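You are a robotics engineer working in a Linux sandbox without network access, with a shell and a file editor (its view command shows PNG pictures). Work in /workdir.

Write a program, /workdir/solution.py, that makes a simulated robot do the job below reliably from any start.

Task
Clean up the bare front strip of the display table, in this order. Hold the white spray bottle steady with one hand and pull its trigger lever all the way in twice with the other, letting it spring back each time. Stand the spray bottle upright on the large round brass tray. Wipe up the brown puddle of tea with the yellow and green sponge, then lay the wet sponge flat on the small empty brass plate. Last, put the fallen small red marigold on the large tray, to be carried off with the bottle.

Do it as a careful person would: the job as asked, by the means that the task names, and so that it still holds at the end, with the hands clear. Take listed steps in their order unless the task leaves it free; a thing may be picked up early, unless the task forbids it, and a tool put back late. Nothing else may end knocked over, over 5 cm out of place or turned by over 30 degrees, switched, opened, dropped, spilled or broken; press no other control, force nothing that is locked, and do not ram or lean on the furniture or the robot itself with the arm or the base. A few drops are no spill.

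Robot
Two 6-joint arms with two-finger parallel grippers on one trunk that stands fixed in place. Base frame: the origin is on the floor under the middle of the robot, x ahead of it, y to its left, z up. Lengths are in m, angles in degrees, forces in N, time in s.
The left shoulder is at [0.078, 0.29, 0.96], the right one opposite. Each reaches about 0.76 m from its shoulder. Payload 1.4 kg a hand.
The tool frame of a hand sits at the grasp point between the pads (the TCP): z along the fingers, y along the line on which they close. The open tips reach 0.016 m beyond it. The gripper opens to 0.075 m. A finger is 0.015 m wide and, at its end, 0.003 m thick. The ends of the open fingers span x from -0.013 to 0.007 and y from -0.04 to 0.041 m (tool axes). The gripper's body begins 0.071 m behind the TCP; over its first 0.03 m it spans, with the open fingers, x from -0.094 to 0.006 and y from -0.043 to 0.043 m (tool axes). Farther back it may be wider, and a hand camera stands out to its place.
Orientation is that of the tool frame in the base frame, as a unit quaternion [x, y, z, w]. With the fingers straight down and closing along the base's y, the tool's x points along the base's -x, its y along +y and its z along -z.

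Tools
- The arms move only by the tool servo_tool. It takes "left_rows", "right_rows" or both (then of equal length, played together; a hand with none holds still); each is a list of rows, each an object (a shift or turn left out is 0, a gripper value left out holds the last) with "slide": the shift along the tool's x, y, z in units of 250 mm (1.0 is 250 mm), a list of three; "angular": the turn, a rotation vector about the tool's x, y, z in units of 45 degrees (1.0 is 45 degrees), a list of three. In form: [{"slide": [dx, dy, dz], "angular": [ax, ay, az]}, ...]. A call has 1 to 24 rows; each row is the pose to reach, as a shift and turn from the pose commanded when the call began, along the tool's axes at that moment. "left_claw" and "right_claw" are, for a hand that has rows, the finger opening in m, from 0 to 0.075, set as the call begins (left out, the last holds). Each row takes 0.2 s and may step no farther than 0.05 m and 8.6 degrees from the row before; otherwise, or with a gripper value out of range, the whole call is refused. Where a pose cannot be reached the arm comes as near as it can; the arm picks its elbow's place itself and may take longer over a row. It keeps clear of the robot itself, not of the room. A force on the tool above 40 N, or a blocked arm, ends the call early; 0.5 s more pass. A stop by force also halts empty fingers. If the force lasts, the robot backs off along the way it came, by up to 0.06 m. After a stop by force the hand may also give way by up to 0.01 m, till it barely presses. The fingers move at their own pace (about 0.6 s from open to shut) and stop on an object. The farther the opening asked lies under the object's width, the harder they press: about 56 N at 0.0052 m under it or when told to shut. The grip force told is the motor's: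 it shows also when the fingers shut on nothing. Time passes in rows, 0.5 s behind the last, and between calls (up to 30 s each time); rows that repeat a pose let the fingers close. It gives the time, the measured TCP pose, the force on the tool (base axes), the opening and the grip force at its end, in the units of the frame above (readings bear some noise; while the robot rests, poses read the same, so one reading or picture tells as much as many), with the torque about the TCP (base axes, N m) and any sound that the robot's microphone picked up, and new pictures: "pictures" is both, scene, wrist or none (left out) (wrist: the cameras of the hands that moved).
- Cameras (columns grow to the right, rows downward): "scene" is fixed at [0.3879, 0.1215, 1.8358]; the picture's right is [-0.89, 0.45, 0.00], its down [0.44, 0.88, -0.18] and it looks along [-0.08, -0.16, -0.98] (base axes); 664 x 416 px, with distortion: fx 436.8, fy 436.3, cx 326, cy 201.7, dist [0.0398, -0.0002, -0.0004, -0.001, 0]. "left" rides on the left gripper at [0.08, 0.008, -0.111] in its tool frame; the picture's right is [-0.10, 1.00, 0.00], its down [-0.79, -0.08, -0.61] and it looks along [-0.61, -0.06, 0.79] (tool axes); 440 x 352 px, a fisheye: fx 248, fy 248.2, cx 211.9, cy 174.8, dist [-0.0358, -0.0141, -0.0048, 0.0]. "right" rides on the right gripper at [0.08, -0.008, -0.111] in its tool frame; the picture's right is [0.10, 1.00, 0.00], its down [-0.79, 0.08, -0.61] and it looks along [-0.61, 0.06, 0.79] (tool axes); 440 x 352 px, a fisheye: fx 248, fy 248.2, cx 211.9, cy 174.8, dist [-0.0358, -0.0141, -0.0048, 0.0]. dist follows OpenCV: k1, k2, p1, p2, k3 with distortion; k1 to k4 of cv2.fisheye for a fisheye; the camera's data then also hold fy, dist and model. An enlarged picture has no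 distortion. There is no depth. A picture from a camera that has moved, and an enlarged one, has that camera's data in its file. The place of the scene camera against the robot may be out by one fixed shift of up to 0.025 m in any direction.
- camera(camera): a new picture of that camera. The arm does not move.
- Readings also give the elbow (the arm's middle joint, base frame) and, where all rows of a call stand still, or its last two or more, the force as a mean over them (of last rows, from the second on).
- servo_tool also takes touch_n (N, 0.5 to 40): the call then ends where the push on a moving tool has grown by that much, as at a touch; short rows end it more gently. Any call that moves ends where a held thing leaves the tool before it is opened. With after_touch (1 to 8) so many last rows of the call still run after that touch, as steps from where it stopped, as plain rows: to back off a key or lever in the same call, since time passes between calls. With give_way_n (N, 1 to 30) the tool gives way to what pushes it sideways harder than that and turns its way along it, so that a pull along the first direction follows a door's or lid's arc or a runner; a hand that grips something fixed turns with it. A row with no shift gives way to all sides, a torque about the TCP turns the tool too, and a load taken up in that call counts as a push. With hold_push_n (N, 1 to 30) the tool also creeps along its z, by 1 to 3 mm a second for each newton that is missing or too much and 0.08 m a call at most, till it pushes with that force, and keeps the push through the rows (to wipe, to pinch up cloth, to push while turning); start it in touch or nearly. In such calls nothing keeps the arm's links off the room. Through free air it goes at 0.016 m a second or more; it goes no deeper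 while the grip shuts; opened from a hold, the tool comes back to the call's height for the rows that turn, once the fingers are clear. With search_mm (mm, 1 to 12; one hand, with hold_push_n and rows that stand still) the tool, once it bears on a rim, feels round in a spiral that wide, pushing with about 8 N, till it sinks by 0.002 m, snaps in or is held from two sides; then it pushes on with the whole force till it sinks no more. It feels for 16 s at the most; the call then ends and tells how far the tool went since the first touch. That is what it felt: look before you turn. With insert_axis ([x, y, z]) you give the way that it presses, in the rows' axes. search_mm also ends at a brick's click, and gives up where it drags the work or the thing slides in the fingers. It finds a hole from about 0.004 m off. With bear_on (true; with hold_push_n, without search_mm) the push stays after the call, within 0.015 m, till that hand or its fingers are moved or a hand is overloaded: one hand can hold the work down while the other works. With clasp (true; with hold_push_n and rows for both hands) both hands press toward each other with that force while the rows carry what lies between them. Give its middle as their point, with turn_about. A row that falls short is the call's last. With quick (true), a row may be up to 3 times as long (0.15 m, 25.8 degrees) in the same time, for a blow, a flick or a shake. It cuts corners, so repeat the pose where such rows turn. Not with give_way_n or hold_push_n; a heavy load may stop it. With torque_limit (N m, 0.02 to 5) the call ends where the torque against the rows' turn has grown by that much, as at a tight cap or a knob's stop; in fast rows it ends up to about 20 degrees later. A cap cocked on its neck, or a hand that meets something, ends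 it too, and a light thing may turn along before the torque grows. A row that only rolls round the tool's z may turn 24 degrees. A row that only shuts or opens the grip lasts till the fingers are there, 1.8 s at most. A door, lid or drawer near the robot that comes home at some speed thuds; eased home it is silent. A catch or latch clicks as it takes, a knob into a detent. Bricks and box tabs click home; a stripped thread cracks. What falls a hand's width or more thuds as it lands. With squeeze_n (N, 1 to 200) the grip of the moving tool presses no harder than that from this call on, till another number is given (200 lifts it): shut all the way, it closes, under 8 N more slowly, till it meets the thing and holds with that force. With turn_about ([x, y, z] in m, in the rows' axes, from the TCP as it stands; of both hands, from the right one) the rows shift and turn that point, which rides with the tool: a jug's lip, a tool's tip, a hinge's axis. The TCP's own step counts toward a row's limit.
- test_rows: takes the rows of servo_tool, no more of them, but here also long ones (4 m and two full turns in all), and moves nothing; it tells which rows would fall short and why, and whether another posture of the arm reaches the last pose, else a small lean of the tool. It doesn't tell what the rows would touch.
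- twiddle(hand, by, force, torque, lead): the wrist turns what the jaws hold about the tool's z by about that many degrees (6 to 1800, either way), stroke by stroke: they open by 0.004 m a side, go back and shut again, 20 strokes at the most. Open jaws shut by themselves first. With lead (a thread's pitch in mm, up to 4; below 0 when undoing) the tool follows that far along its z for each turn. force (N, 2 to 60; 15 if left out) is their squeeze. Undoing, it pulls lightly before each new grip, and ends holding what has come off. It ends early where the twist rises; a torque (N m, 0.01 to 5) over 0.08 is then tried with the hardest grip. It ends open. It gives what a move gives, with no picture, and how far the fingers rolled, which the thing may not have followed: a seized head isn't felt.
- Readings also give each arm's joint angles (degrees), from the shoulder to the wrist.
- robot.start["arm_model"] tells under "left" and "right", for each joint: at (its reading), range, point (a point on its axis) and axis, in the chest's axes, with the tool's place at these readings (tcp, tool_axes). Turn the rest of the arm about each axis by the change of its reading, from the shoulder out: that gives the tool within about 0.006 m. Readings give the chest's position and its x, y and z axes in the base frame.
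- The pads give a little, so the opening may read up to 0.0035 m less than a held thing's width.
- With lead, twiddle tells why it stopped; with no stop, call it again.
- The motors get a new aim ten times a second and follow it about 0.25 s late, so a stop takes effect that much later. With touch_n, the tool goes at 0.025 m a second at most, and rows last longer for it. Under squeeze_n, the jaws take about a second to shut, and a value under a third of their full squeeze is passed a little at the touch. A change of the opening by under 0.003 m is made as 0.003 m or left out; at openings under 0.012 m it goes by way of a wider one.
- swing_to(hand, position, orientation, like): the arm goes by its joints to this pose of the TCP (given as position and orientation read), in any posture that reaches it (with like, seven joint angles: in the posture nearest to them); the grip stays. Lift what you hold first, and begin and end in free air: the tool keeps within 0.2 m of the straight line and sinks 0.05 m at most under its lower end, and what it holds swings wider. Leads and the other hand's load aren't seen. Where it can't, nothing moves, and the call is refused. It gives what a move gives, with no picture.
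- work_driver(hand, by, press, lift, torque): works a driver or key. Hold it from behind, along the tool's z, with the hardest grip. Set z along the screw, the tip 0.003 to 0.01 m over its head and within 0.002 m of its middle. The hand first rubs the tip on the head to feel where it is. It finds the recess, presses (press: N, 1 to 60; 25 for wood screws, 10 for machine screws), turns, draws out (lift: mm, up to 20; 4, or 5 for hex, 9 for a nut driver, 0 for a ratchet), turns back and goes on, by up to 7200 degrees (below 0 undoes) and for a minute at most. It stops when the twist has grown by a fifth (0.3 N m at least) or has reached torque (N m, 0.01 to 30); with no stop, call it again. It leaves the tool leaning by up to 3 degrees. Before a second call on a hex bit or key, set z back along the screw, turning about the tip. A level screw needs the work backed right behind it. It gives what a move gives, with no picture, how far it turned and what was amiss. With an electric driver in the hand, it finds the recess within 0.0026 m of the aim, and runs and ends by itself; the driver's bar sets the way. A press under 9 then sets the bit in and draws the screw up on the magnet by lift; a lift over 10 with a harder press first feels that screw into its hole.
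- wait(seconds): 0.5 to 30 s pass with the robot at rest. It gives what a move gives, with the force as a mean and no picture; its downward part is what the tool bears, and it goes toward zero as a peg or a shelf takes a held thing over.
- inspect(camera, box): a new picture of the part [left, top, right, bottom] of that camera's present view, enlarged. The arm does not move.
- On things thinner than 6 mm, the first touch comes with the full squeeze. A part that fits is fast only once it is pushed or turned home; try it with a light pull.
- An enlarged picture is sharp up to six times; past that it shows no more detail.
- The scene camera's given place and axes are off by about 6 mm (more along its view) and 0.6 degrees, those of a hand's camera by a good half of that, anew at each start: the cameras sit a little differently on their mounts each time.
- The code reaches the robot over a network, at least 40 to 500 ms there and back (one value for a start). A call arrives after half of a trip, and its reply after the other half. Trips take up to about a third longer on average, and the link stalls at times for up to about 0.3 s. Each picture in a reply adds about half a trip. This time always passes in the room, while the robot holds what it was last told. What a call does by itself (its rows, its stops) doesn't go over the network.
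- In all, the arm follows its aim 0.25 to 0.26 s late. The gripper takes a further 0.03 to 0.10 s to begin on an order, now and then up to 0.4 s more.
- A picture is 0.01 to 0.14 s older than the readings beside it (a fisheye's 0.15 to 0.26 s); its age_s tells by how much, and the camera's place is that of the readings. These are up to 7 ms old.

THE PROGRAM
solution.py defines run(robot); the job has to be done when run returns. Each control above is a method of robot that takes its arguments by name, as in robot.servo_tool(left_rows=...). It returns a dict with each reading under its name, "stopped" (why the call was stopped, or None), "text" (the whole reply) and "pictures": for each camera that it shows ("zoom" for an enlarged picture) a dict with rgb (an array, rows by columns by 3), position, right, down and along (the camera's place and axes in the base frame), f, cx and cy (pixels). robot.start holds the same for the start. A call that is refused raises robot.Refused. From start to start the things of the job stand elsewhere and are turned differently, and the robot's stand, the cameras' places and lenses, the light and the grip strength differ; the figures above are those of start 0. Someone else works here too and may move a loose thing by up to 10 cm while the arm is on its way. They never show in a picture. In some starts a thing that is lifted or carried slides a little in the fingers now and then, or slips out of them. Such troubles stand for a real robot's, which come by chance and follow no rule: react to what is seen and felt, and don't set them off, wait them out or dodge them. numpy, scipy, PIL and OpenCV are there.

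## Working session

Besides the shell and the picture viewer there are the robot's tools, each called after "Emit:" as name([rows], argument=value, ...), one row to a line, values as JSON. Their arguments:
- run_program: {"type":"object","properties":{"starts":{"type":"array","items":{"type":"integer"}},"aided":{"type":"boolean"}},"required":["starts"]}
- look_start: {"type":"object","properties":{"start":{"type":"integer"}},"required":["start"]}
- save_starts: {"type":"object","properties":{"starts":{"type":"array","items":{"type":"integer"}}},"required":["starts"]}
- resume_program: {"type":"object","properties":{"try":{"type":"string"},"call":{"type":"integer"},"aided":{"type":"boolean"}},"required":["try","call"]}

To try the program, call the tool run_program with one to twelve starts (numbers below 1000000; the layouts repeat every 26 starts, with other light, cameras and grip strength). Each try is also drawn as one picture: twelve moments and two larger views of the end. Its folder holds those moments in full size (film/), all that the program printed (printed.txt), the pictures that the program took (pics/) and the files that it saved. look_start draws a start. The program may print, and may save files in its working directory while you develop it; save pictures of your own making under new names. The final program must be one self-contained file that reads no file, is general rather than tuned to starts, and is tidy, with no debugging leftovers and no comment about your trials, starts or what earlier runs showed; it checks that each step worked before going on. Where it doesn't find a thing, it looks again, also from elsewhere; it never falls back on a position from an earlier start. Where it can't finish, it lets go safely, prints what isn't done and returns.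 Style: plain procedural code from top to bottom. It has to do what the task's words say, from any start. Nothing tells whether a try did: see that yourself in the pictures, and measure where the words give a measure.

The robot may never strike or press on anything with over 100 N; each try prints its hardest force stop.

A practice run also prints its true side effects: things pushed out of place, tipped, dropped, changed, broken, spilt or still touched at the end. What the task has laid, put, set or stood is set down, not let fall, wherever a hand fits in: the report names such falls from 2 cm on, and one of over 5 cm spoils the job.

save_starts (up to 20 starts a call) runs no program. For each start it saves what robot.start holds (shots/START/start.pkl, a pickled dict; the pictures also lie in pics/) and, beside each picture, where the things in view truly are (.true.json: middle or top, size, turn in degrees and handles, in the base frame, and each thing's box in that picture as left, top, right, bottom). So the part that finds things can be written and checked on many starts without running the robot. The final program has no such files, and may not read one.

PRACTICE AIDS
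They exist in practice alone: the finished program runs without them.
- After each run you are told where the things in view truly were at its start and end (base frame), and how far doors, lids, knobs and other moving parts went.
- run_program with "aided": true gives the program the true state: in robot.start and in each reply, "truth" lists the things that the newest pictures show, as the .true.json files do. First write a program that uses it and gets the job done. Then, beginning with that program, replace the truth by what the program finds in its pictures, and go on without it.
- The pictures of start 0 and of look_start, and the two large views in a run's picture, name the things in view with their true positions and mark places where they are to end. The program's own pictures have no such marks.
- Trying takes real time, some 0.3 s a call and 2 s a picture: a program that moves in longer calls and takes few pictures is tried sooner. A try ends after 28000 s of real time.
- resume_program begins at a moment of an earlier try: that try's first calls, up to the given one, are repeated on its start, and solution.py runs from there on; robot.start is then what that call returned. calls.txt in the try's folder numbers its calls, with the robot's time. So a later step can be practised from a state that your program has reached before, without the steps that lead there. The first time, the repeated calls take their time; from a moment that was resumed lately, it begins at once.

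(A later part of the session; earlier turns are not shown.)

```bash
cd /workdir; ls dev; cat dev/build.sh; cat dev/p1_motion.py
```

```text
base.py
build.sh
calib.py
cam.py
col.py
collect.py
e1.py
e2.py
e3.py
e4.py
e5.py
e6.py
e7.py
ed.py
ends.py
final_v1.py
final_v2.py
final_v3.py
h.py
kin.py
lg.sh
m0.png
m1.png
m2.png
m3.png
m4.png
mk.sh
mont.py
ok.py
p1_motion.py
p2_before.py
p2_vision.py
p3_old.py
p3_task.py
p4_dev.py
p5_resume.py
pics.py
probe_body.py
reach.py
show.py
sol_dev_a.py
sp.sh
t1.py
t10.py
t11.py
t12.py
t13.py
t14.py
t15.py
t16.py
t17.py
t18.py
t19.py
t2.py
t20.py
t21.py
t22.py
t23.py
t24.py
t25.py
t26.py
t27.py
t28.py
t29.py
t3.py
t30.py
t31.py
t32.py
t33.py
t34.py
t35.py
t36.py
t37.py
t38.py
t39.pkl
t39.py
t4.py
t40.py
t41.py
t5.py
t50.py
t51.npy
t51.py
t52.pkl
t52.py
t53.py
t54.py
t55.py
t56.py
t57.py
t58.py
t59.py
t6.py
t60.py
t61.py
t62.py
t63.py
t64.py
t65.py
t66.py
t7.py
t70.py
t8.py
t9.py
tab.py
v.png
v_a.png
w.png
x_osc.py
x_window.py
#!/bin/bash
# dev build (with logging); "final" strips note(...) lines and the logging wrapper
cd /workdir
if [ "$1" = final ]; then cat dev/p1_motion.py dev/p2_vision.py dev/p3_task.py | grep -v '^ *note(' > solution.py
else cat dev/p1_motion.py dev/p2_vision.py dev/p3_task.py dev/p4_dev.py > solution.py; fi
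python3 -m py_compile solution.py && wc -l solution.py
"""Clean up the front strip of the display table: spray bottle, tea, sponge, marigold.

The fixed camera finds each thing, a hand's camera homes in on it, and the fixed camera checks the outcome."""
import re
from itertools import product

import cv2
import numpy as np
from scipy import ndimage
from scipy.spatial.transform import Rotation

UP = np.array([0.0, 0.0, 1.0])
SIDE = {"left": 1.0, "right": -1.0}
JOINTS = [0, 1, 3, 4, 5, 6]
CAMERA = np.array([0.08, 0.0, -0.111])
CHEST_EDGE = np.array([0.21, 0.0, 0.885])
EASY_REACH = 19
STIFFNESS = np.array([80.0, 80.0, 80.0, 10.0, 10.0, 10.0])
ORANGE, WHITE, LABEL = (255, 0, 0), (0, 255, 0), (0, 0, 255)
TABLE = 0.75
STRIP = 0.30
MARBLE_TINTS, GREY_TINTS, WHITE_TINTS = (0.12, 0.10), (0.04, 0.02), (0.04, 0.03)
COLLAR = 0.219
BOTTLE_WEIGHT = 8.0
DISH_FLOOR = 0.0045
SPONGE = (0.09, 0.06, 0.032)
MARIGOLD_GAP = 0.056
TRAY, PLATE = (0.115, 0.02), (0.072, 0.016)

now = {}  # the latest readings
aim = {}  # each hand's commanded place and axes
room = {}  # what has been found and done so far
shift = {}  # each hand's offset from the fixed camera
mount = {}  # each hand camera's offset from its given place
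balance = {}  # each camera's colour gains


def heading(azimuth):
    return np.array([np.cos(np.radians(azimuth)), np.sin(np.radians(azimuth)), 0.0])


def azimuth_of(vector):
    return np.degrees(np.arctan2(vector[1], vector[0]))


def wrap(angle, period=360.0):
    return (angle + period / 2) % period - period / 2


def turn(degrees):
    """Rotation matrix of a rotation vector given in degrees."""
    return cv2.Rodrigues(np.radians(np.asarray(degrees, float)))[0]


def turn_of(matrix):
    return Rotation.from_matrix(matrix).as_rotvec(degrees=True)


def attitude(azimuth, pitch, roll=0.0):
    """Tool axes with the fingers pointing to `azimuth`, `pitch` below level, closing sideways."""
    along = heading(azimuth) * np.cos(np.radians(pitch)) - UP * np.sin(np.radians(pitch))
    across = heading(azimuth + 90)
    return turn(roll * heading(azimuth)) @ np.column_stack([np.cross(across, along), across, along])


def tool(hand):
    return np.array(now[hand + "_position"]), Rotation.from_quat(now[hand + "_orientation"]).as_matrix()


def joints(hand):
    return np.array(now[hand + "_joint angles"])[JOINTS]


def gap(hand):
    return now[hand + "_finger_gap"]


def forward(hand, angles):
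    """Tool place and axes, and each joint's point and axis, at these joint angles."""
    model = now["arm_model"][hand]
    axes, origin = np.eye(3), np.array(now["chest position"], float)
    points, hinges = [], []
    for angle, index in zip(angles, JOINTS):
        point, hinge = np.array(model["point"][index]), np.array(model["axis"][index])
        points.append(axes @ point + origin)
        hinges.append(axes @ hinge)
        step = turn(hinge * (angle - model["at"][index]))
        origin = origin + axes @ (point - step @ point)
        axes = axes @ step
    return axes @ model["tcp"] + origin, axes @ np.array(model["tool_axes"]).T, np.array(points), np.array(hinges)


def shoulder(hand):
    return np.array(now["arm_model"][hand]["point"][0]) * [1, 1, 0]


def outward(hand, place):
    return azimuth_of(np.asarray(place) - shoulder(hand))


def inverse(hand, place, axes):
    """Joint angles for a pose, and the degrees left to the nearest joint limit (below 0: out of reach)."""
    low, high = np.array(now["arm_model"][hand]["range"])[JOINTS].T
    angles = np.array([-SIDE[hand] * outward(hand, place - 0.15 * axes[:, 2]), 30, 80, 20, 90, 0.0])
    for _ in range(40):
        at, at_axes, points, hinges = forward(hand, angles)
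        error = np.r_[place - at, 0.2 * np.radians(turn_of(axes @ at_axes.T))]
        if np.linalg.norm(error) < 3e-4:
            straight_elbow = (angles[2] - 25) / 2
            return angles, min((angles - low).min(), (high - angles).min(), straight_elbow)
        jacobian = np.vstack([np.cross(hinges, at - points).T, 0.2 * hinges.T])
        step = np.degrees(jacobian.T @ np.linalg.solve(jacobian @ jacobian.T + 1e-4 * np.eye(6), error))
        angles = np.clip(angles + step * min(1, 25 / np.abs(step).max()), low, high)
    return angles, -5 - 500 * np.linalg.norm(error)


def leeway(hand, place, axes):
    """Degrees left to a joint limit, or millimetres between the hand's camera and the chest if that is less."""
    ahead, _, above = place + axes @ CAMERA - CHEST_EDGE
    return min(inverse(hand, place, axes)[1], 1000 * max(ahead, above))


def braced(hand, place, axes, load):
    """The pose to command so that the soft joints come to (place, axes) with `load` newtons hanging there."""
    angles = inverse(hand, place, axes)[0]
    at, at_axes, points, hinges = forward(hand, angles)
    lifted = forward(hand, angles + np.degrees(np.cross(hinges, at - points) @ (load * UP) / STIFFNESS))
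    return place + lifted[0] - at, lifted[1] @ at_axes.T @ axes


def line(start, end, step, angle):
    way, twist = end[0] - start[0], turn_of(start[1].T @ end[1])
    count = int(max(1, np.ceil(np.linalg.norm(way) / step), np.ceil(np.linalg.norm(twist) / angle)))
    return [(start[0] + way * part, start[1] @ turn(twist * part)) for part in np.arange(1, count + 1) / count]


def command(robot, hand, waypoints, step=0.02, angle=6.0, claw=None, **options):
    """Lead the commanded pose straight through (place, axes) waypoints. True unless the robot stopped on the way."""
    poses = []
    for start, end in zip([aim[hand], *waypoints], waypoints):
        poses += line(start, end, step, angle)
    if claw is not None:
        options[hand + "_claw"] = claw
    while poses:
        origin, frame = aim[hand]
        options[hand + "_rows"] = [{"slide": (frame.T @ (place - origin) / 0.25).tolist(),
                                    "angular": (turn_of(frame.T @ axes) / 45).tolist()} for place, axes in poses[:24]]
        now.update({"heard": None, **robot.servo_tool(**options)})
        if now["stopped"]:
            aim[hand] = tool(hand)
            return False
        short = re.search(r"out of reach.*?row (\d+)", now["text"])
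        played = int(short[1]) if short else len(poses[:24])
        aim[hand], poses = poses[played - 1], poses[played:]
        if short and not poses:
            aim[hand] = tool(hand)
    return True


def move(robot, hand, place, axes=None, **options):
    """Move by what lies between the measured pose and the goal, so that a steady sag is carried along."""
    at, at_axes = tool(hand)
    goal_axes = aim[hand][1] if axes is None else axes @ at_axes.T @ aim[hand][1]
    return command(robot, hand, [(aim[hand][0] + place - at, goal_axes)], **options)


def settle(robot, hand, place, axes, within=0.002, tries=4, step=0.015, **options):
    """Move, then correct what joint friction and the load have left over; ease off where something is in the way."""
    if leeway(hand, place, axes) < -10:
        return False
    for _ in range(tries):
        if not move(robot, hand, place, axes, step=step, **options):
            return False
        if np.linalg.norm(tool(hand)[0] - place) < within:
            break
        if np.linalg.norm(tool(hand)[0] - aim[hand][0]) > 0.025:
            command(robot, hand, [((aim[hand][0] + 2 * tool(hand)[0]) / 3, aim[hand][1])])
            break
    return not now["stopped"] and np.linalg.norm(tool(hand)[0] - place) < 0.02


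def grip(robot, hand, opening, rows=5, **options):
    return command(robot, hand, [aim[hand]] * rows, claw=opening, **options)


def sweep(robot, hand, waypoints, **options):
    """Move through joint-space waypoints."""
    aim[hand], angles = tool(hand), joints(hand)
    poses = [forward(hand, angles)[:2]]
    for target in waypoints:
        fine = [forward(hand, angles + (target - angles) * part)[:2] for part in np.linspace(0, 1, 121)]
        for before, pose in zip(fine, fine[1:]):
            if np.linalg.norm(pose[0] - poses[-1][0]) > 0.04 or np.linalg.norm(turn_of(poses[-1][1].T @ pose[1])) > 8:
                poses.append(before)
        poses.append(fine[-1])
        angles = target
    return command(robot, hand, poses[1:], 0.042, 8.2, **options)


def folded(hand, azimuth):
    """Joint angles with the hand drawn in and high, clear of all that stands on the table."""
    return inverse(hand, shoulder(hand) + 0.21 * heading(azimuth) + 1.07 * UP, attitude(azimuth, 60))[0]


def fold_to(robot, hand, azimuth, beyond=(), **options):
    facing = -SIDE[hand] * joints(hand)[0]
    return sweep(robot, hand, [folded(hand, facing), folded(hand, azimuth), *beyond], **options)


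def park(robot, hand):
    return fold_to(robot, hand, 65 * SIDE[hand])


def reach(robot, hand, place, axes, rise, **options):
    """Draw the arm in, swing it round and come down to the pose from `rise` above it."""
    angles = inverse(hand, place, axes)[0]
    above = inverse(hand, place + rise * UP, axes)[0]
    return fold_to(robot, hand, -SIDE[hand] * angles[0], [above, angles], **options)
```

```bash
cd /workdir; cat dev/p3_task.py
```

```text
def look(robot, camera, around=None, half=0.08):
    """A new picture; with `around`, enlarged to `half` metres on each side of that point."""
    view = robot.camera(camera=camera)["pictures"][camera]
    if around is not None:
        middle, size = project(view, around), half * scale_at(view, around)
        limit = np.array(view["rgb"].shape[1::-1])
        box = np.r_[np.clip(middle - size, 0, limit - 40), np.clip(middle + size, 40, limit)]
        view = robot.inspect(camera=camera, box=[int(edge) for edge in box])["pictures"]["zoom"]
    if camera in SIDE:
        view = dict(view, position=view["position"] + tool(camera)[1] @ mount[camera], hand=(*tool(camera), gap(camera)))
    return amplified(dict(view, camera=camera), balance[camera])


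def search(robot, find, near=None):
    """What `find` makes of the first view in which it succeeds: from above, from above again, then from each hand."""
    for camera, around in (("scene", None), ("scene", near), ("left", None), ("right", None)):
        if camera in SIDE:
            fold_to(robot, camera, -25 * SIDE[camera])
        found = find(look(robot, camera, around, 0.2))
        note("search", find.__name__, camera, found)
        if camera in SIDE:
            park(robot, camera)
        if found:
            return dict(found, camera=camera)
    return None


def find_bottle(robot, view):
    """The standing bottle, confirmed in an enlarged picture."""
    tried = []
    for guess, _ in bottle_from_above(view):
        if len(tried) < 3 and all(apart(guess, other) > 0.08 for other in tried):
            tried.append(guess)
            found = standing_bottle(look(robot, view["camera"], guess - 0.03 * UP, 0.16), guess)
            note("candidate", found)
            if found:
                return found
    return None


def search_bottle(robot):
    return search(robot, lambda view: find_bottle(robot, view))


def apart(first, second):
    return np.linalg.norm((first - second)[:2])


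def for_hand(hand, thing):
    """Where this hand's readings put a thing: the fixed camera and each arm are a little off."""
    return thing["place"] + shift[hand] * (thing["camera"] == "scene")


def learn_shift(hand, seen, place):
    """Take the hand's offset from a thing seen both ways, if it is one that the mounts and joints can explain."""
    if seen["camera"] == "scene" and apart(place, seen["place"]) < 0.07:
        shift[hand] = (place - seen["place"]) * [1, 1, 0]
    note("shift", hand, shift[hand])


def let_go(robot, hand, away, opening=0.075):
    """Open the fingers and draw the hand back."""
    grip(robot, hand, opening)
    move(robot, hand, tool(hand)[0] + away)


def look_at_head(robot, hand, place):
    """An enlarged picture of the bottle's top, brightened if it is dark."""
    view = look(robot, hand, place + 0.012 * UP)
    return amplified(view, np.clip(190 / max(1, np.percentile(view["rgb"].max(-1), 95)), 1, 2))


def bottle_near(robot, hand, place, yaw):
    found = bottle_from_hand(look_at_head(robot, hand, place), place, yaw)
    note("bottle_near", hand, found)
    return found if found and found["match"][0] > 0.5 and found["match"][1] > 0.15 else None


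def leans(bottle):
    """Whether the bottle stands askew by more than the camera that saw it may err."""
    return np.linalg.norm(bottle["lean"]) > (4 if bottle["camera"] == "scene" else 12)


def roll_to(lean, azimuth):
    """The roll that sets a hand square to an upright thing that its own camera sees with this lean."""
    return np.clip(lean @ heading(azimuth), -6, 6)


def head_point(place, yaw):
    return place + 0.008 * heading(yaw) + 0.039 * UP


def head_leeway(hand, place, azimuth, pitch):
    if abs(wrap(azimuth - outward(hand, place))) > 85:
        return -90
    return min(leeway(hand, head_point(place, azimuth) - back * heading(azimuth), attitude(azimuth, pitch))
               for back in (0.0, 0.11))


def lift_leeway(place, pitch):
    return head_leeway("left", place + 0.04 * UP, outward("left", place), pitch)


def plan_head_grip(bottle, tried):
    """The hand, azimuth and pitch for taking the bottle by its head: the left hand if it can, and not at full stretch.

    Grips like those already `tried` count for less."""
    lift = {pitch: lift_leeway(bottle["place"], pitch) for pitch in (25, 15)}
    options = []
    for hand, facing, skew, pitch in product(SIDE, (0, 180), range(-24, 25, 6), lift):
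        azimuth = wrap(bottle["yaw"] + facing + skew)
        spare = head_leeway(hand, bottle["place"], azimuth, pitch)
        if hand == "left":
            spare, cost = min(spare, lift[pitch]), 7 * sum(other[::2] == (hand, pitch) for other in tried)
        else:
            cost = 15 + 30 * sum(other[0] == hand for other in tried)
        if spare > 6:
            options.append((cost + abs(skew) + 0.8 * (25 - pitch) + 2.5 * max(0, EASY_REACH - spare), hand, azimuth, pitch))
    return min(options)[1:] if options else None


def take_bottle(robot, hand, seen, azimuth, pitch):
    """Home in on the bottle's head and grip it by its flat sides, the hand leaning as the bottle does."""
    place, yaw, tilt = for_hand(hand, seen), seen["yaw"], seen["lean"] * leans(seen)
    reach(robot, hand, head_point(place, yaw) - 0.13 * heading(azimuth), attitude(azimuth, pitch), 0.0, claw=0.075)
    if seen["camera"] == "scene":
        again = find_bottle(robot, look(robot, "scene"))
        if again and (apart(again["place"], seen["place"]) > 0.012 or abs(wrap(again["yaw"] - yaw)) > 12):
            return None
    for slack, agreed in ((0.08, 0), (0.035, 0.015), (0.03, 0.015), (0.02, 0.02)):
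        near = bottle_near(robot, hand, place, yaw)
        if near is None or apart(near["place"], place) > slack:
            return None
        back = 0.085 * (apart(near["place"], place) > agreed)
        place, roll = near["place"], roll_to(near["lean"] - tilt, azimuth)
        head, axes = place + turn(tilt) @ head_point(0, near["yaw"]), turn(tilt) @ attitude(azimuth, pitch, roll)
        if not settle(robot, hand, head - back * heading(azimuth), axes):
            let_go(robot, hand, -0.06 * heading(azimuth))
            return None
        if not back:
            break
    grip(robot, hand, 0.0, 6, squeeze_n=200)
    if not 0.017 < gap(hand) < 0.03:
        let_go(robot, hand, -0.1 * heading(azimuth))
        return None
    facing = 180 * (abs(wrap(yaw - azimuth)) > 90)
    place = tool(hand)[0] - head_point(0, azimuth + facing)
    learn_shift(hand, seen, place)
    note("peek")
    return dict(hand=hand, place=place, azimuth=azimuth, share=0, facing=facing, pitch=pitch,
                roll=roll, swerve=azimuth - outward(hand, place))


def hold_pose(bottle, place, azimuth):
    """The pose of the hand on the upright bottle with its collar at `place` and the fingers pointing to `azimuth`.

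    The roll measured at the grip counts for less the farther the wrist has turned since."""
    turned = azimuth - outward(bottle["hand"], place) - bottle["swerve"]
    roll = bottle["roll"] * max(0, np.cos(np.radians(turned)))
    return head_point(place, azimuth + bottle["facing"]), attitude(azimuth, bottle["pitch"], roll)


def lead_bottle(robot, bottle, *legs):
    """Lead the held bottle along legs of (collar place, azimuth, share of its weight borne, rows), easing each one.

    True if it got there and is still held."""
    hand, state, waypoints = bottle["hand"], np.r_[bottle["place"], bottle["azimuth"], bottle["share"]], []
    for place, azimuth, share, rows in legs:
        start, end = state, np.r_[place, azimuth, share]
        for part in np.arange(1, rows + 1) / rows:
            state = start + (end - start) * (part - np.sin(2 * np.pi * part) / 12)
            waypoints.append(braced(hand, *hold_pose(bottle, state[:3], state[3]), state[4] * BOTTLE_WEIGHT))
    bottle.update(place=state[:3], azimuth=state[3], share=state[4])
    arrived = command(robot, hand, waypoints, 0.049, 8.4)
    note("peek")
    return arrived and gap(hand) > 0.015


def spin_bottle(robot, bottle, place, azimuth):
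    """Turn the held bottle where it stands, or slide it to a place nearby, with part of its weight taken off."""
    rows = 2 + int(abs(azimuth - bottle["azimuth"]) / 5 + apart(place, bottle["place"]) / 0.008)
    held = lead_bottle(robot, bottle, (bottle["place"], bottle["azimuth"], 0.4, 3), (place, azimuth, 0.4, rows),
                       (place, azimuth, 0, 3))
    bottle["place"][:2] = (tool(bottle["hand"])[0] - head_point(0, azimuth + bottle["facing"]))[:2]
    return held


def release_bottle(robot, bottle, height):
    """Bring the hand square over the bottle's foot, the collar at `height`, and only then let go."""
    hand = bottle["hand"]
    for _ in range(3):
        place, axes = tool(hand)
        azimuth = azimuth_of(axes[:, 1]) - 90
        lean = axes @ hold_pose(bottle, place, azimuth)[1].T
        foot = place - lean @ head_point(COLLAR * UP, azimuth + bottle["facing"])
        note("release", turn_of(lean), foot)
        if gap(hand) < 0.015 or (np.linalg.norm(turn_of(lean)) < 3 and foot[2] + COLLAR < height + 0.012):
            break
        command(robot, hand, [hold_pose(bottle, np.r_[foot[:2], height - 0.003], azimuth)], 0.01, 2)
        note("peek")
    let_go(robot, hand, -0.11 * heading(azimuth))


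def turn_for_left(robot, bottle):
    """With the right hand, turn the bottle, and draw it nearer if need be, so that the left hand can take it."""
    toward = -heading(outward("left", bottle["place"]))
    place = next(bottle["place"] + way * toward for way in np.arange(0, 0.3, 0.02)
                 if lift_leeway(bottle["place"] + way * toward, 15) > EASY_REACH or way > 0.15)
    azimuth = max(range(-60, 11, 5), key=lambda option: min(head_leeway("left", place, option, 15),
                                                            head_leeway("right", place, option, bottle["pitch"])))
    spin_bottle(robot, bottle, place, azimuth)
    release_bottle(robot, bottle, place[2])


def lever_point(place, yaw, azimuth):
    """Between the neck and the lever, low enough for the fingers to pass under the head."""
    return place + 0.016 * heading(yaw) - 0.024 * UP - 0.007 * heading(azimuth)


def lever_is_back(robot, near):
    view = whitened(look_at_head(robot, "right", near["place"]), near["place"], near["yaw"])
    found = fit_bottle(view, near["place"], near["yaw"], [0.008, 0.008, 0.008, 3, 3, 3, 20], 10.0)
    note("lever", found and found["pulled"], found and found["match"])
    return found is not None and found["pulled"] < 8


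def pull_trigger(robot, bottle):
    """With the right hand, pinch the lever against the neck of the held bottle and let it spring back, till twice done."""
    place = bottle["place"] - shift["left"] + shift["right"]
    yaw, azimuth = bottle["azimuth"] + bottle["facing"], bottle["azimuth"] + 90
    start = lever_point(place, yaw, azimuth) - 0.11 * heading(azimuth)
    pitch = next((pitch for pitch in (0, 5, 10, 15) if leeway("right", start, attitude(azimuth, pitch)) > 3), 20)
    reach(robot, "right", start, attitude(azimuth, pitch), 0.0, claw=0.075)
    for back in (0.06, 0.035, 0.0):
        near = bottle_near(robot, "right", place, yaw)
        if near is None:
            break
        place, square = near["place"], azimuth + np.clip(wrap(near["yaw"] - yaw), -6, 6)
        axes = turn(5 * np.cross(heading(yaw), UP)) @ attitude(square, pitch, roll_to(near["lean"], square))
        if not settle(robot, "right", lever_point(place, near["yaw"], square) - back * heading(square), axes, 0.0015):
            break
    else:
        shift["right"] = (place - bottle["place"] + shift["left"]) * [1, 1, 0]
        while room["pulls"] < 2 and gap("left") > 0.015:
            grip(robot, "right", 0.0, 8, squeeze_n=200)
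            pulled = now["heard"] == "click" or 0.04 < gap("right") < 0.055
            grip(robot, "right", 0.075, 6)
            room["pulls"] += pulled
            if not (pulled and lever_is_back(robot, near)):
                break
    let_go(robot, "right", -0.1 * heading(azimuth))
    park(robot, "right")


def carry_to_tray(robot, bottle):
    """Lift the held bottle over the tray, see that the tray is still there, and stand the bottle off its middle.

    Gives the collar's height at which to let go."""
    height, place = bottle["place"][2], bottle["place"]
    tray = find_tray(look(robot, "scene"))
    tray = dict(tray, camera="scene") if tray else room["tray"]
    legs = [(place + 0.04 * UP, bottle["azimuth"], 1.05, 7)]
    for _ in range(3):
        azimuth = outward("left", tray["place"]) - 30
        goal = np.r_[for_hand("left", tray)[:2], height + DISH_FLOOR] + 0.009 * heading(azimuth + 90)
        rows = min(17, 5 + int(apart(goal, bottle["place"]) / 0.02))
        note("goal", goal, azimuth)
        if lead_bottle(robot, bottle, *legs, (goal + 0.035 * UP, azimuth, 1, rows)):
            legs = []
        elif gap("left") > 0.015 and apart(tool("left")[0], goal) < 0.04:
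            bottle.update(place=goal, share=0)  # a stop lets the arm sink, so the bottle is lifted anew
            legs = [(goal + 0.035 * UP, azimuth, 1, 5)]
        else:
            return height
        again = find_tray(look(robot, "scene"))
        note("tray again", again)
        if again is None or apart(again["place"], tray["place"]) < 0.015:
            break
        tray = dict(again, camera="scene")
    lead_bottle(robot, bottle, *legs, (goal - 0.01 * UP, azimuth, 1, 11), (goal - 0.003 * UP, azimuth, 0, 7))
    room["bottle"] = dict(place=goal - shift["left"], yaw=azimuth + bottle["facing"], camera="scene")
    return goal[2]


def stands_on(tray, bottle):
    foot = ring(0.053, 0.029, 0, 2.6) @ turn(UP * bottle["yaw"]).T + bottle["place"]
    note("foot reach", max(apart(point, tray["place"]) for point in foot))
    return not leans(bottle) and max(apart(point, tray["place"]) for point in foot) < TRAY[0] - 0.016


def do_bottle(robot):
    """Pull the trigger twice and stand the bottle on the tray."""
    note("watch", "spray bottle")
    tried = []
    for attempts_left in range(7, -1, -1):
        seen, tray = search_bottle(robot), search(robot, find_tray)
        if seen is None or tray is None:
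            return False
        room["tray"] = tray
        room["bottle"] = seen if room["pulls"] >= 2 and stands_on(tray, seen) else None
        if room["bottle"]:
            return True
        plan = plan_head_grip(seen, tried)
        note("plan", plan)
        if plan is None or not attempts_left:
            return False
        tried.append(plan)
        hand = plan[0]
        bottle = take_bottle(robot, hand, seen, *plan[1:])
        if bottle and hand == "right":
            turn_for_left(robot, bottle)
        elif bottle:
            height = bottle["place"][2]
            if spin_bottle(robot, bottle, bottle["place"], outward(hand, bottle["place"])):
                for _ in range(2):
                    if room["pulls"] < 2:
                        pull_trigger(robot, bottle)
< truncated lines 320-414 >
...e)))
    spare = {pitch: min(leeway("right", np.r_[place[:2], TABLE + height], attitude(way, pitch))
                        for place, way in poses for height in (0.02, 0.06)) for pitch in range(45, 91, 5)}
    pitch = max(spare, key=lambda option: min(spare[option], 10) - 0.1 * abs(option - 70))
    return (azimuth, pitch) if spare[pitch] > -4 else None


def plan_wipe(tea, others, pitch):
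    """The middle, radius and hand azimuth of a circling wipe that covers the tea and spares the (place, radius) `others`."""
    middle, tea = (tea.min(0) + tea.max(0)) / 2, tea[::1 + len(tea) // 600]
    points = np.vstack([tea] + [place for place, _ in others])[:, :2]
    offsets = np.stack(np.meshgrid(*[np.arange(-0.04, 0.041, 0.005)] * 2), -1).reshape(-1, 2)
    options = []
    for swerve in range(-45, 61, 15):
        azimuth = outward("right", middle) + swerve
        room_left = min(leeway("right", middle + extreme, attitude(azimuth, pitch))
                        for extreme in (0.04 * heading(azimuth - swerve) + 0.06 * UP, np.array([-0.03, 0, 0.01])))
        local = (points - (middle[:2] + offsets)[:, None]) @ turn(UP * azimuth)[:2, :2]
        outside = np.linalg.norm(np.maximum(np.abs(local) - np.array(SPONGE[:2]) / 2 + 0.007, 0), axis=-1) - 0.007
        for radius in (0.02, 0.025, 0.03):
            cover = radius - outside[:, :len(tea)].max(1)
            clear = (outside[:, len(tea):] - [size for _, size in others]).min(1, initial=1) - radius
            score = (2 * np.minimum(cover, 0.015) + np.minimum(clear, 0.012) - 0.03 * np.linalg.norm(offsets, axis=1)
                     - 0.1 * radius - 1e-5 * abs(swerve) + 0.002 * min(room_left - 6, 0))
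            options.append((score.max(), *(middle[:2] + offsets[score.argmax()]), radius, azimuth))
    _, x, y, radius, azimuth = max(options)
    return np.array([x, y, TABLE]), radius, azimuth


def wipe(robot, middle, radius, axes, height):
    """Press the sponge down lightly and circle it twice, the command led out by as much as the sponge trails it."""
    start = np.r_[middle[:2], height]
    if not carry(robot, "right", start + 0.025 * UP, axes):
        return False
    centre, commanded = aim["right"][0] + start - tool("right")[0], aim["right"][1]
    command(robot, "right", [(centre - 0.012 * UP, commanded)], 0.008)
    centre[2], trail = min(centre[2], aim["right"][0][2] + tool("right")[0][2] - height + 0.012) - 0.012, 0.015
    for _ in range(2):
        lap = [(centre + np.hypot(radius, trail) * heading(angle), commanded) for angle in range(0, 451, 20)]
        if not command(robot, "right", lap, 0.015):
            return False
        trail = np.clip(apart(tool("right")[0] - start, aim["right"][0] - centre), 0.005, 0.03)
        note("trail", trail, apart(tool("right")[0], start))
        note("peek")
    command(robot, "right", [(centre, commanded), (centre + 0.04 * UP, commanded)], 0.012)
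    return holding(robot, "right")


def tea_left(robot, solids):
    """What is still wet where the puddle was."""
    puddle = room["puddle"]
    tea, places = tea_map(without(look(robot, "scene", puddle["place"], 0.13), *solids), 0.045)
    span = np.linalg.norm(puddle["points"] - puddle["place"], axis=1).max() + 0.025
    return places[tea & (np.linalg.norm(places - puddle["place"], axis=-1) < span)]


def wipe_dry(robot, others, solids, pitch, height, aside):
    """Wipe, hold the sponge `aside` to see what is left, and wipe that, till no more than drops remain."""
    tea = room["puddle"]["points"]
    for drops in (12, 40, 80, 140, 200, 200):
        middle, radius, azimuth = plan_wipe(tea, others, pitch)
        note("wipe", middle, radius, azimuth)
        middle = for_hand("right", dict(room["puddle"], place=middle))
        if not (wipe(robot, middle, radius, attitude(azimuth, pitch), height) and carry(robot, "right", *aside, 0.008)):
            return False
        tea = tea_left(robot, solids)
        note("tea left", len(tea))
        if len(tea) < drops:
            return True
    return False


def centre_on_plate(robot, place, axes):
    """Bring the held sponge over the middle of the plate as the hand's own camera sees it."""
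    held = sponge_pad(-0.034, 0.016) * [1.15, 1.2, 1] @ turn(UP * azimuth_of(axes[:, 2])).T
    for _ in range(2):
        near = find_plate(dict(without(look(robot, "right"), held + tool("right")[0]), near=place))
        note("plate near", near)
        if near is None or not carry(robot, "right", np.r_[near["place"][:2], place[2] - 0.01], axes, 0.003):
            break


def do_sponge(robot):
    """Once the bottle has been stood on the tray, wipe up the tea and lay the sponge on the plate."""
    note("watch", "sponge")
    if room["bottle"] is None:
        return False
    for attempts_left in range(8, -1, -1):
        sponge, plate = search(robot, find_sponge), search(robot, find_plate)
        if sponge is None or plate is None:
            return False
        if room["dry"] and apart(sponge["place"], plate["place"]) < 0.011 + 0.002 * room["laid"]:
            return True
        marigold = search(robot, find_marigold)
        others = [(room["tray"]["place"], TRAY[0]), (plate["place"], PLATE[0])]
        others += [(marigold["place"], 0.016)] if marigold else []
        solids = [pillar(place, radius + 0.008, 0.03) for place, radius in others]
        solids += [pillar(room["bottle"]["place"], 0.065, 0.28), pillar(plate["place"], 0.06, 0.08)]
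        room["puddle"] = room["puddle"] or search(
            robot, lambda view: find_puddle(without(view, pillar(sponge["place"], 0.06, 0.034), *solids)))
        if room["puddle"] is None or not attempts_left:
            return False
        offsets = np.array([room["puddle"]["place"], plate["place"]]) - sponge["place"]
        taken = take_from_table(robot, "right", sponge, find_sponge, lambda found: plan_sponge_grip(found, offsets),
                                offset=-0.009 * UP, depth=0.0, wide=0.075, shut=SPONGE[1] - 0.01, squeeze=200)
        if taken:
            height, pitch = taken
            over_plate = (np.r_[for_hand("right", plate)[:2], height + 0.04],
                          attitude(outward("right", plate["place"]), pitch))
            room["dry"] = room["dry"] or wipe_dry(robot, others, solids, pitch, height, over_plate)
            if holding(robot, "right") and carry(robot, "right", *over_plate, 0.008):
                centre_on_plate(robot, *over_plate)
            set_down(robot, "right", height + DISH_FLOOR)
            room["laid"] += 1
        park(robot, "right")


def overhang(pitch):
    """How far a slanted hand stands out ahead of its TCP."""
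    return max(0.012, 0.094 * np.sin(np.radians(pitch)) - 0.071 * np.cos(np.radians(pitch)))


def clear_of(bottle, place, azimuth, pitch):
    """The room between the standing bottle and a slanted hand with its TCP at `place`, as seen from above."""
    spine = (bottle["place"] - place + np.outer([-0.024, 0, 0.024], heading(bottle["yaw"]))) @ turn(UP * azimuth)
    return np.linalg.norm(np.maximum([spine[:, 0] - overhang(pitch), np.abs(spine[:, 1]) - 0.047], 0), axis=0).min() - 0.03


def plan_marigold_grip(place, tray, bottle):
    """The azimuth and pitch that keep the left hand off the bottle and the display, and its fingers off the tray's rim."""
    options = []
    for swerve, pitch in product(range(-60, 121, 10), (50, 45, 40)):
        azimuth = outward("left", place) + swerve
        fingers = [place + side * (MARIGOLD_GAP / 2 + 0.004) * heading(azimuth + 90) for side in (-1, 1)]
        off_rim = min(abs(apart(finger, tray) - TRAY[0]) for finger in fingers)
        off_cloth = room["cloth"] - place[0] - np.abs(heading(azimuth)) @ [overhang(pitch), 0.045, 0]
        off_bottle = clear_of(bottle, place, azimuth, pitch)
        spare = leeway("left", place + 0.05 * UP, attitude(azimuth, pitch))
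        if spare > 4:
            options.append((min(off_bottle, 0.04) + 2 * min(off_rim, 0.025) + min(off_cloth, -0.01)
                            + 0.002 * min(spare, 12) + 0.001 * pitch - 0.0002 * abs(swerve), azimuth, pitch))
    return max(options)[1:] if options else None


def route_is_free(stops, bottle, pitch):
    """Whether the left hand reaches all (place, azimuth) stops and passes the bottle on the way between them."""
    needed = min(0.025, clear_of(bottle, *stops[0], pitch), clear_of(bottle, *stops[-1], pitch)) - 0.003
    return (all(clear_of(bottle, start + (end - start) * part, first + (last - first) * part, pitch) > needed
                for (start, first), (end, last) in zip(stops, stops[1:]) for part in np.linspace(0.05, 1, 20))
            and all(leeway("left", np.r_[place[:2], TABLE + 0.05], attitude(azimuth, pitch)) > 4
                    for place, azimuth in stops[1:]))


def plan_marigold_route(tray, bottle, pitch):
    """Stops that lead the left hand, round the bottle's front if need be, to a roomy spot on the tray."""
    options = []
    for radius, side, azimuth in product((0.06, 0.068, 0.076), range(-180, 180, 10), range(-60, 81, 10)):
        off_bottle = clear_of(bottle, tray + radius * heading(side), azimuth, pitch)
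        options.append((np.interp(off_bottle, [-1, 0.012, 0.035], [-3, 0.036, 0.06]) - 0.4 * radius
                        - 0.0001 * abs(wrap(side + 110)) - 0.00002 * abs(azimuth), radius, side, azimuth))
    place, axes = tool("left")
    for _, radius, side, azimuth in sorted(options, reverse=True)[:400]:
        spot = tray + radius * heading(side)
        detour = [bottle["place"] + 0.125 * heading(bearing) for bearing in (-110, -150, 170, 130)]
        for count in range(5):
            stops = [(stop, azimuth) for stop in (*detour[:count], spot - 0.06 * heading(azimuth), spot)]
            if route_is_free([(place, azimuth_of(axes[:, 2])), *stops], bottle, pitch):
                return stops
    return None


def carry_marigold(robot, tray, bottle, height, pitch):
    """Bring the held marigold over a free spot on the tray, checking the tray's place on the way."""
    stops = plan_marigold_route(tray, bottle, pitch)
    note("route", stops, stops and clear_of(bottle, *stops[-1], pitch))
    if stops is None:
        return
    (spot, azimuth), height = stops[-1], height + 0.046
    axes = attitude(azimuth, pitch)
    if all(carry(robot, "left", np.r_[place[:2], height], axes, 0.008) for place, _ in stops[:-1]):
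        body = drum(0.055, 0.012, 0.15) @ np.diag([1.15, 0.8, 1]) @ turn(UP * bottle["yaw"]).T
        view = without(look(robot, "left"), drum(0.022, -0.025, 0.012) + tool("left")[0],
                       body + np.r_[bottle["place"][:2], TABLE])
        near = find_tray(dict(view, near=tray))
        note("tray near", near, tray)
        carry(robot, "left", np.r_[(spot + (near["place"] - tray if near else 0))[:2], height], axes)


def do_marigold(robot):
    """Once the sponge has been laid down, put the marigold on the tray, beside the bottle."""
    note("watch", "red marigold")
    if room["bottle"] is None or not room["laid"]:
        return False
    offset, missed = 0.002 * UP, None
    for attempts_left in range(7, -1, -1):
        tray, bottle = search(robot, find_tray), search_bottle(robot) or room["bottle"]
        marigold = search(robot, find_marigold, tray and tray["place"])
        if marigold is None or tray is None:
            return False
        if apart(marigold["place"], tray["place"]) < TRAY[0] - 0.014:
            return True
        if not attempts_left:
            return False
        if missed and 0.006 < apart(marigold["place"], missed["place"]) < 0.03:  # squeezed out: aim more to that side
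            offset = offset + 0.004 * heading(azimuth_of(marigold["place"] - missed["place"]))

        def scenery():
            return for_hand("left", tray), dict(bottle, place=for_hand("left", bottle))
        taken = take_from_table(robot, "left", marigold, find_marigold,
                                lambda found: plan_marigold_grip(found["place"], *scenery()),
                                offset, depth=0.0095, wide=MARIGOLD_GAP, shut=0.0, squeeze=6)
        missed = None if taken else marigold
        if taken:
            carry_marigold(robot, *scenery(), *taken)
            set_down(robot, "left", taken[0] + DISH_FLOOR, MARIGOLD_GAP)
        park(robot, "left")


def learn_mount(robot, hand):
    """Take the camera's seat from where it sees the fingertips: at the start, and turned aside over the bare floor."""
    errors = [mount_error(robot.start["pictures"][hand], *tool(hand), gap(hand))]
    for azimuth in (100, 85):
        fold_to(robot, hand, azimuth * SIDE[hand])
        errors.append(mount_error(robot.camera(camera=hand)["pictures"][hand], *tool(hand), gap(hand)))
    note("mount", hand, errors)
    mount[hand] = np.median([error for error in errors if error is not None] or [np.zeros(3)], axis=0)


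def get_ready(robot):
    """Learn each camera's colours and seat, clear the view and find the strip."""
    views = robot.start["pictures"]
    casts = {camera: colour_cast(view, camera) for camera, view in views.items()}
    for hand in SIDE:
        learn_mount(robot, hand)
        park(robot, hand)
    cloth = search(robot, lambda view: find_cloth(view, casts[view["camera"]]))
    if cloth:
        room["cloth"] = cloth["place"][0]
        balance.update({camera: colour_gains(view, casts[camera]) for camera, view in views.items()})
    return cloth is not None


def stand_down(robot):
    """Lower whatever a hand still holds till it touches, let go and draw the arms in."""
    for hand in ("right", "left"):
        aim[hand] = tool(hand)
        if holding(robot, hand) and (hand == "left" or tool(hand)[0][2] < TABLE + 0.1):
            move(robot, hand, tool(hand)[0] - 0.04 * UP, step=0.005, touch_n=10)
        let_go(robot, hand, -0.1 * tool(hand)[1][:, 2])
        park(robot, hand)


def run(robot):
    now.update(robot.start)
    room.update(pulls=0, bottle=None, puddle=None, dry=False, laid=0)
    balance.update(dict.fromkeys(robot.start["pictures"], np.ones(3)))
    for hand in SIDE:
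        aim[hand], shift[hand] = tool(hand), np.zeros(3)
    done = set()
    try:
        if get_ready(robot):
            for step in [do_bottle, do_sponge, do_marigold] * 2:
                done.discard(step)
                if step(robot):
                    done.add(step)
    except (robot.Refused, ValueError, cv2.error) as error:
        print("Stopped early:", error)
        stand_down(robot)
    left_over = [text for text, finished in (
        ("pulling the trigger twice", room["pulls"] >= 2), ("standing the bottle on the tray", do_bottle in done),
        ("wiping up the tea", room["dry"]), ("laying the sponge on the plate", do_sponge in done),
        ("putting the marigold on the tray", do_marigold in done)) if not finished]
    print("Not done, or not seen to be done: " + "; ".join(left_over) if left_over else "The whole job is done.")
```

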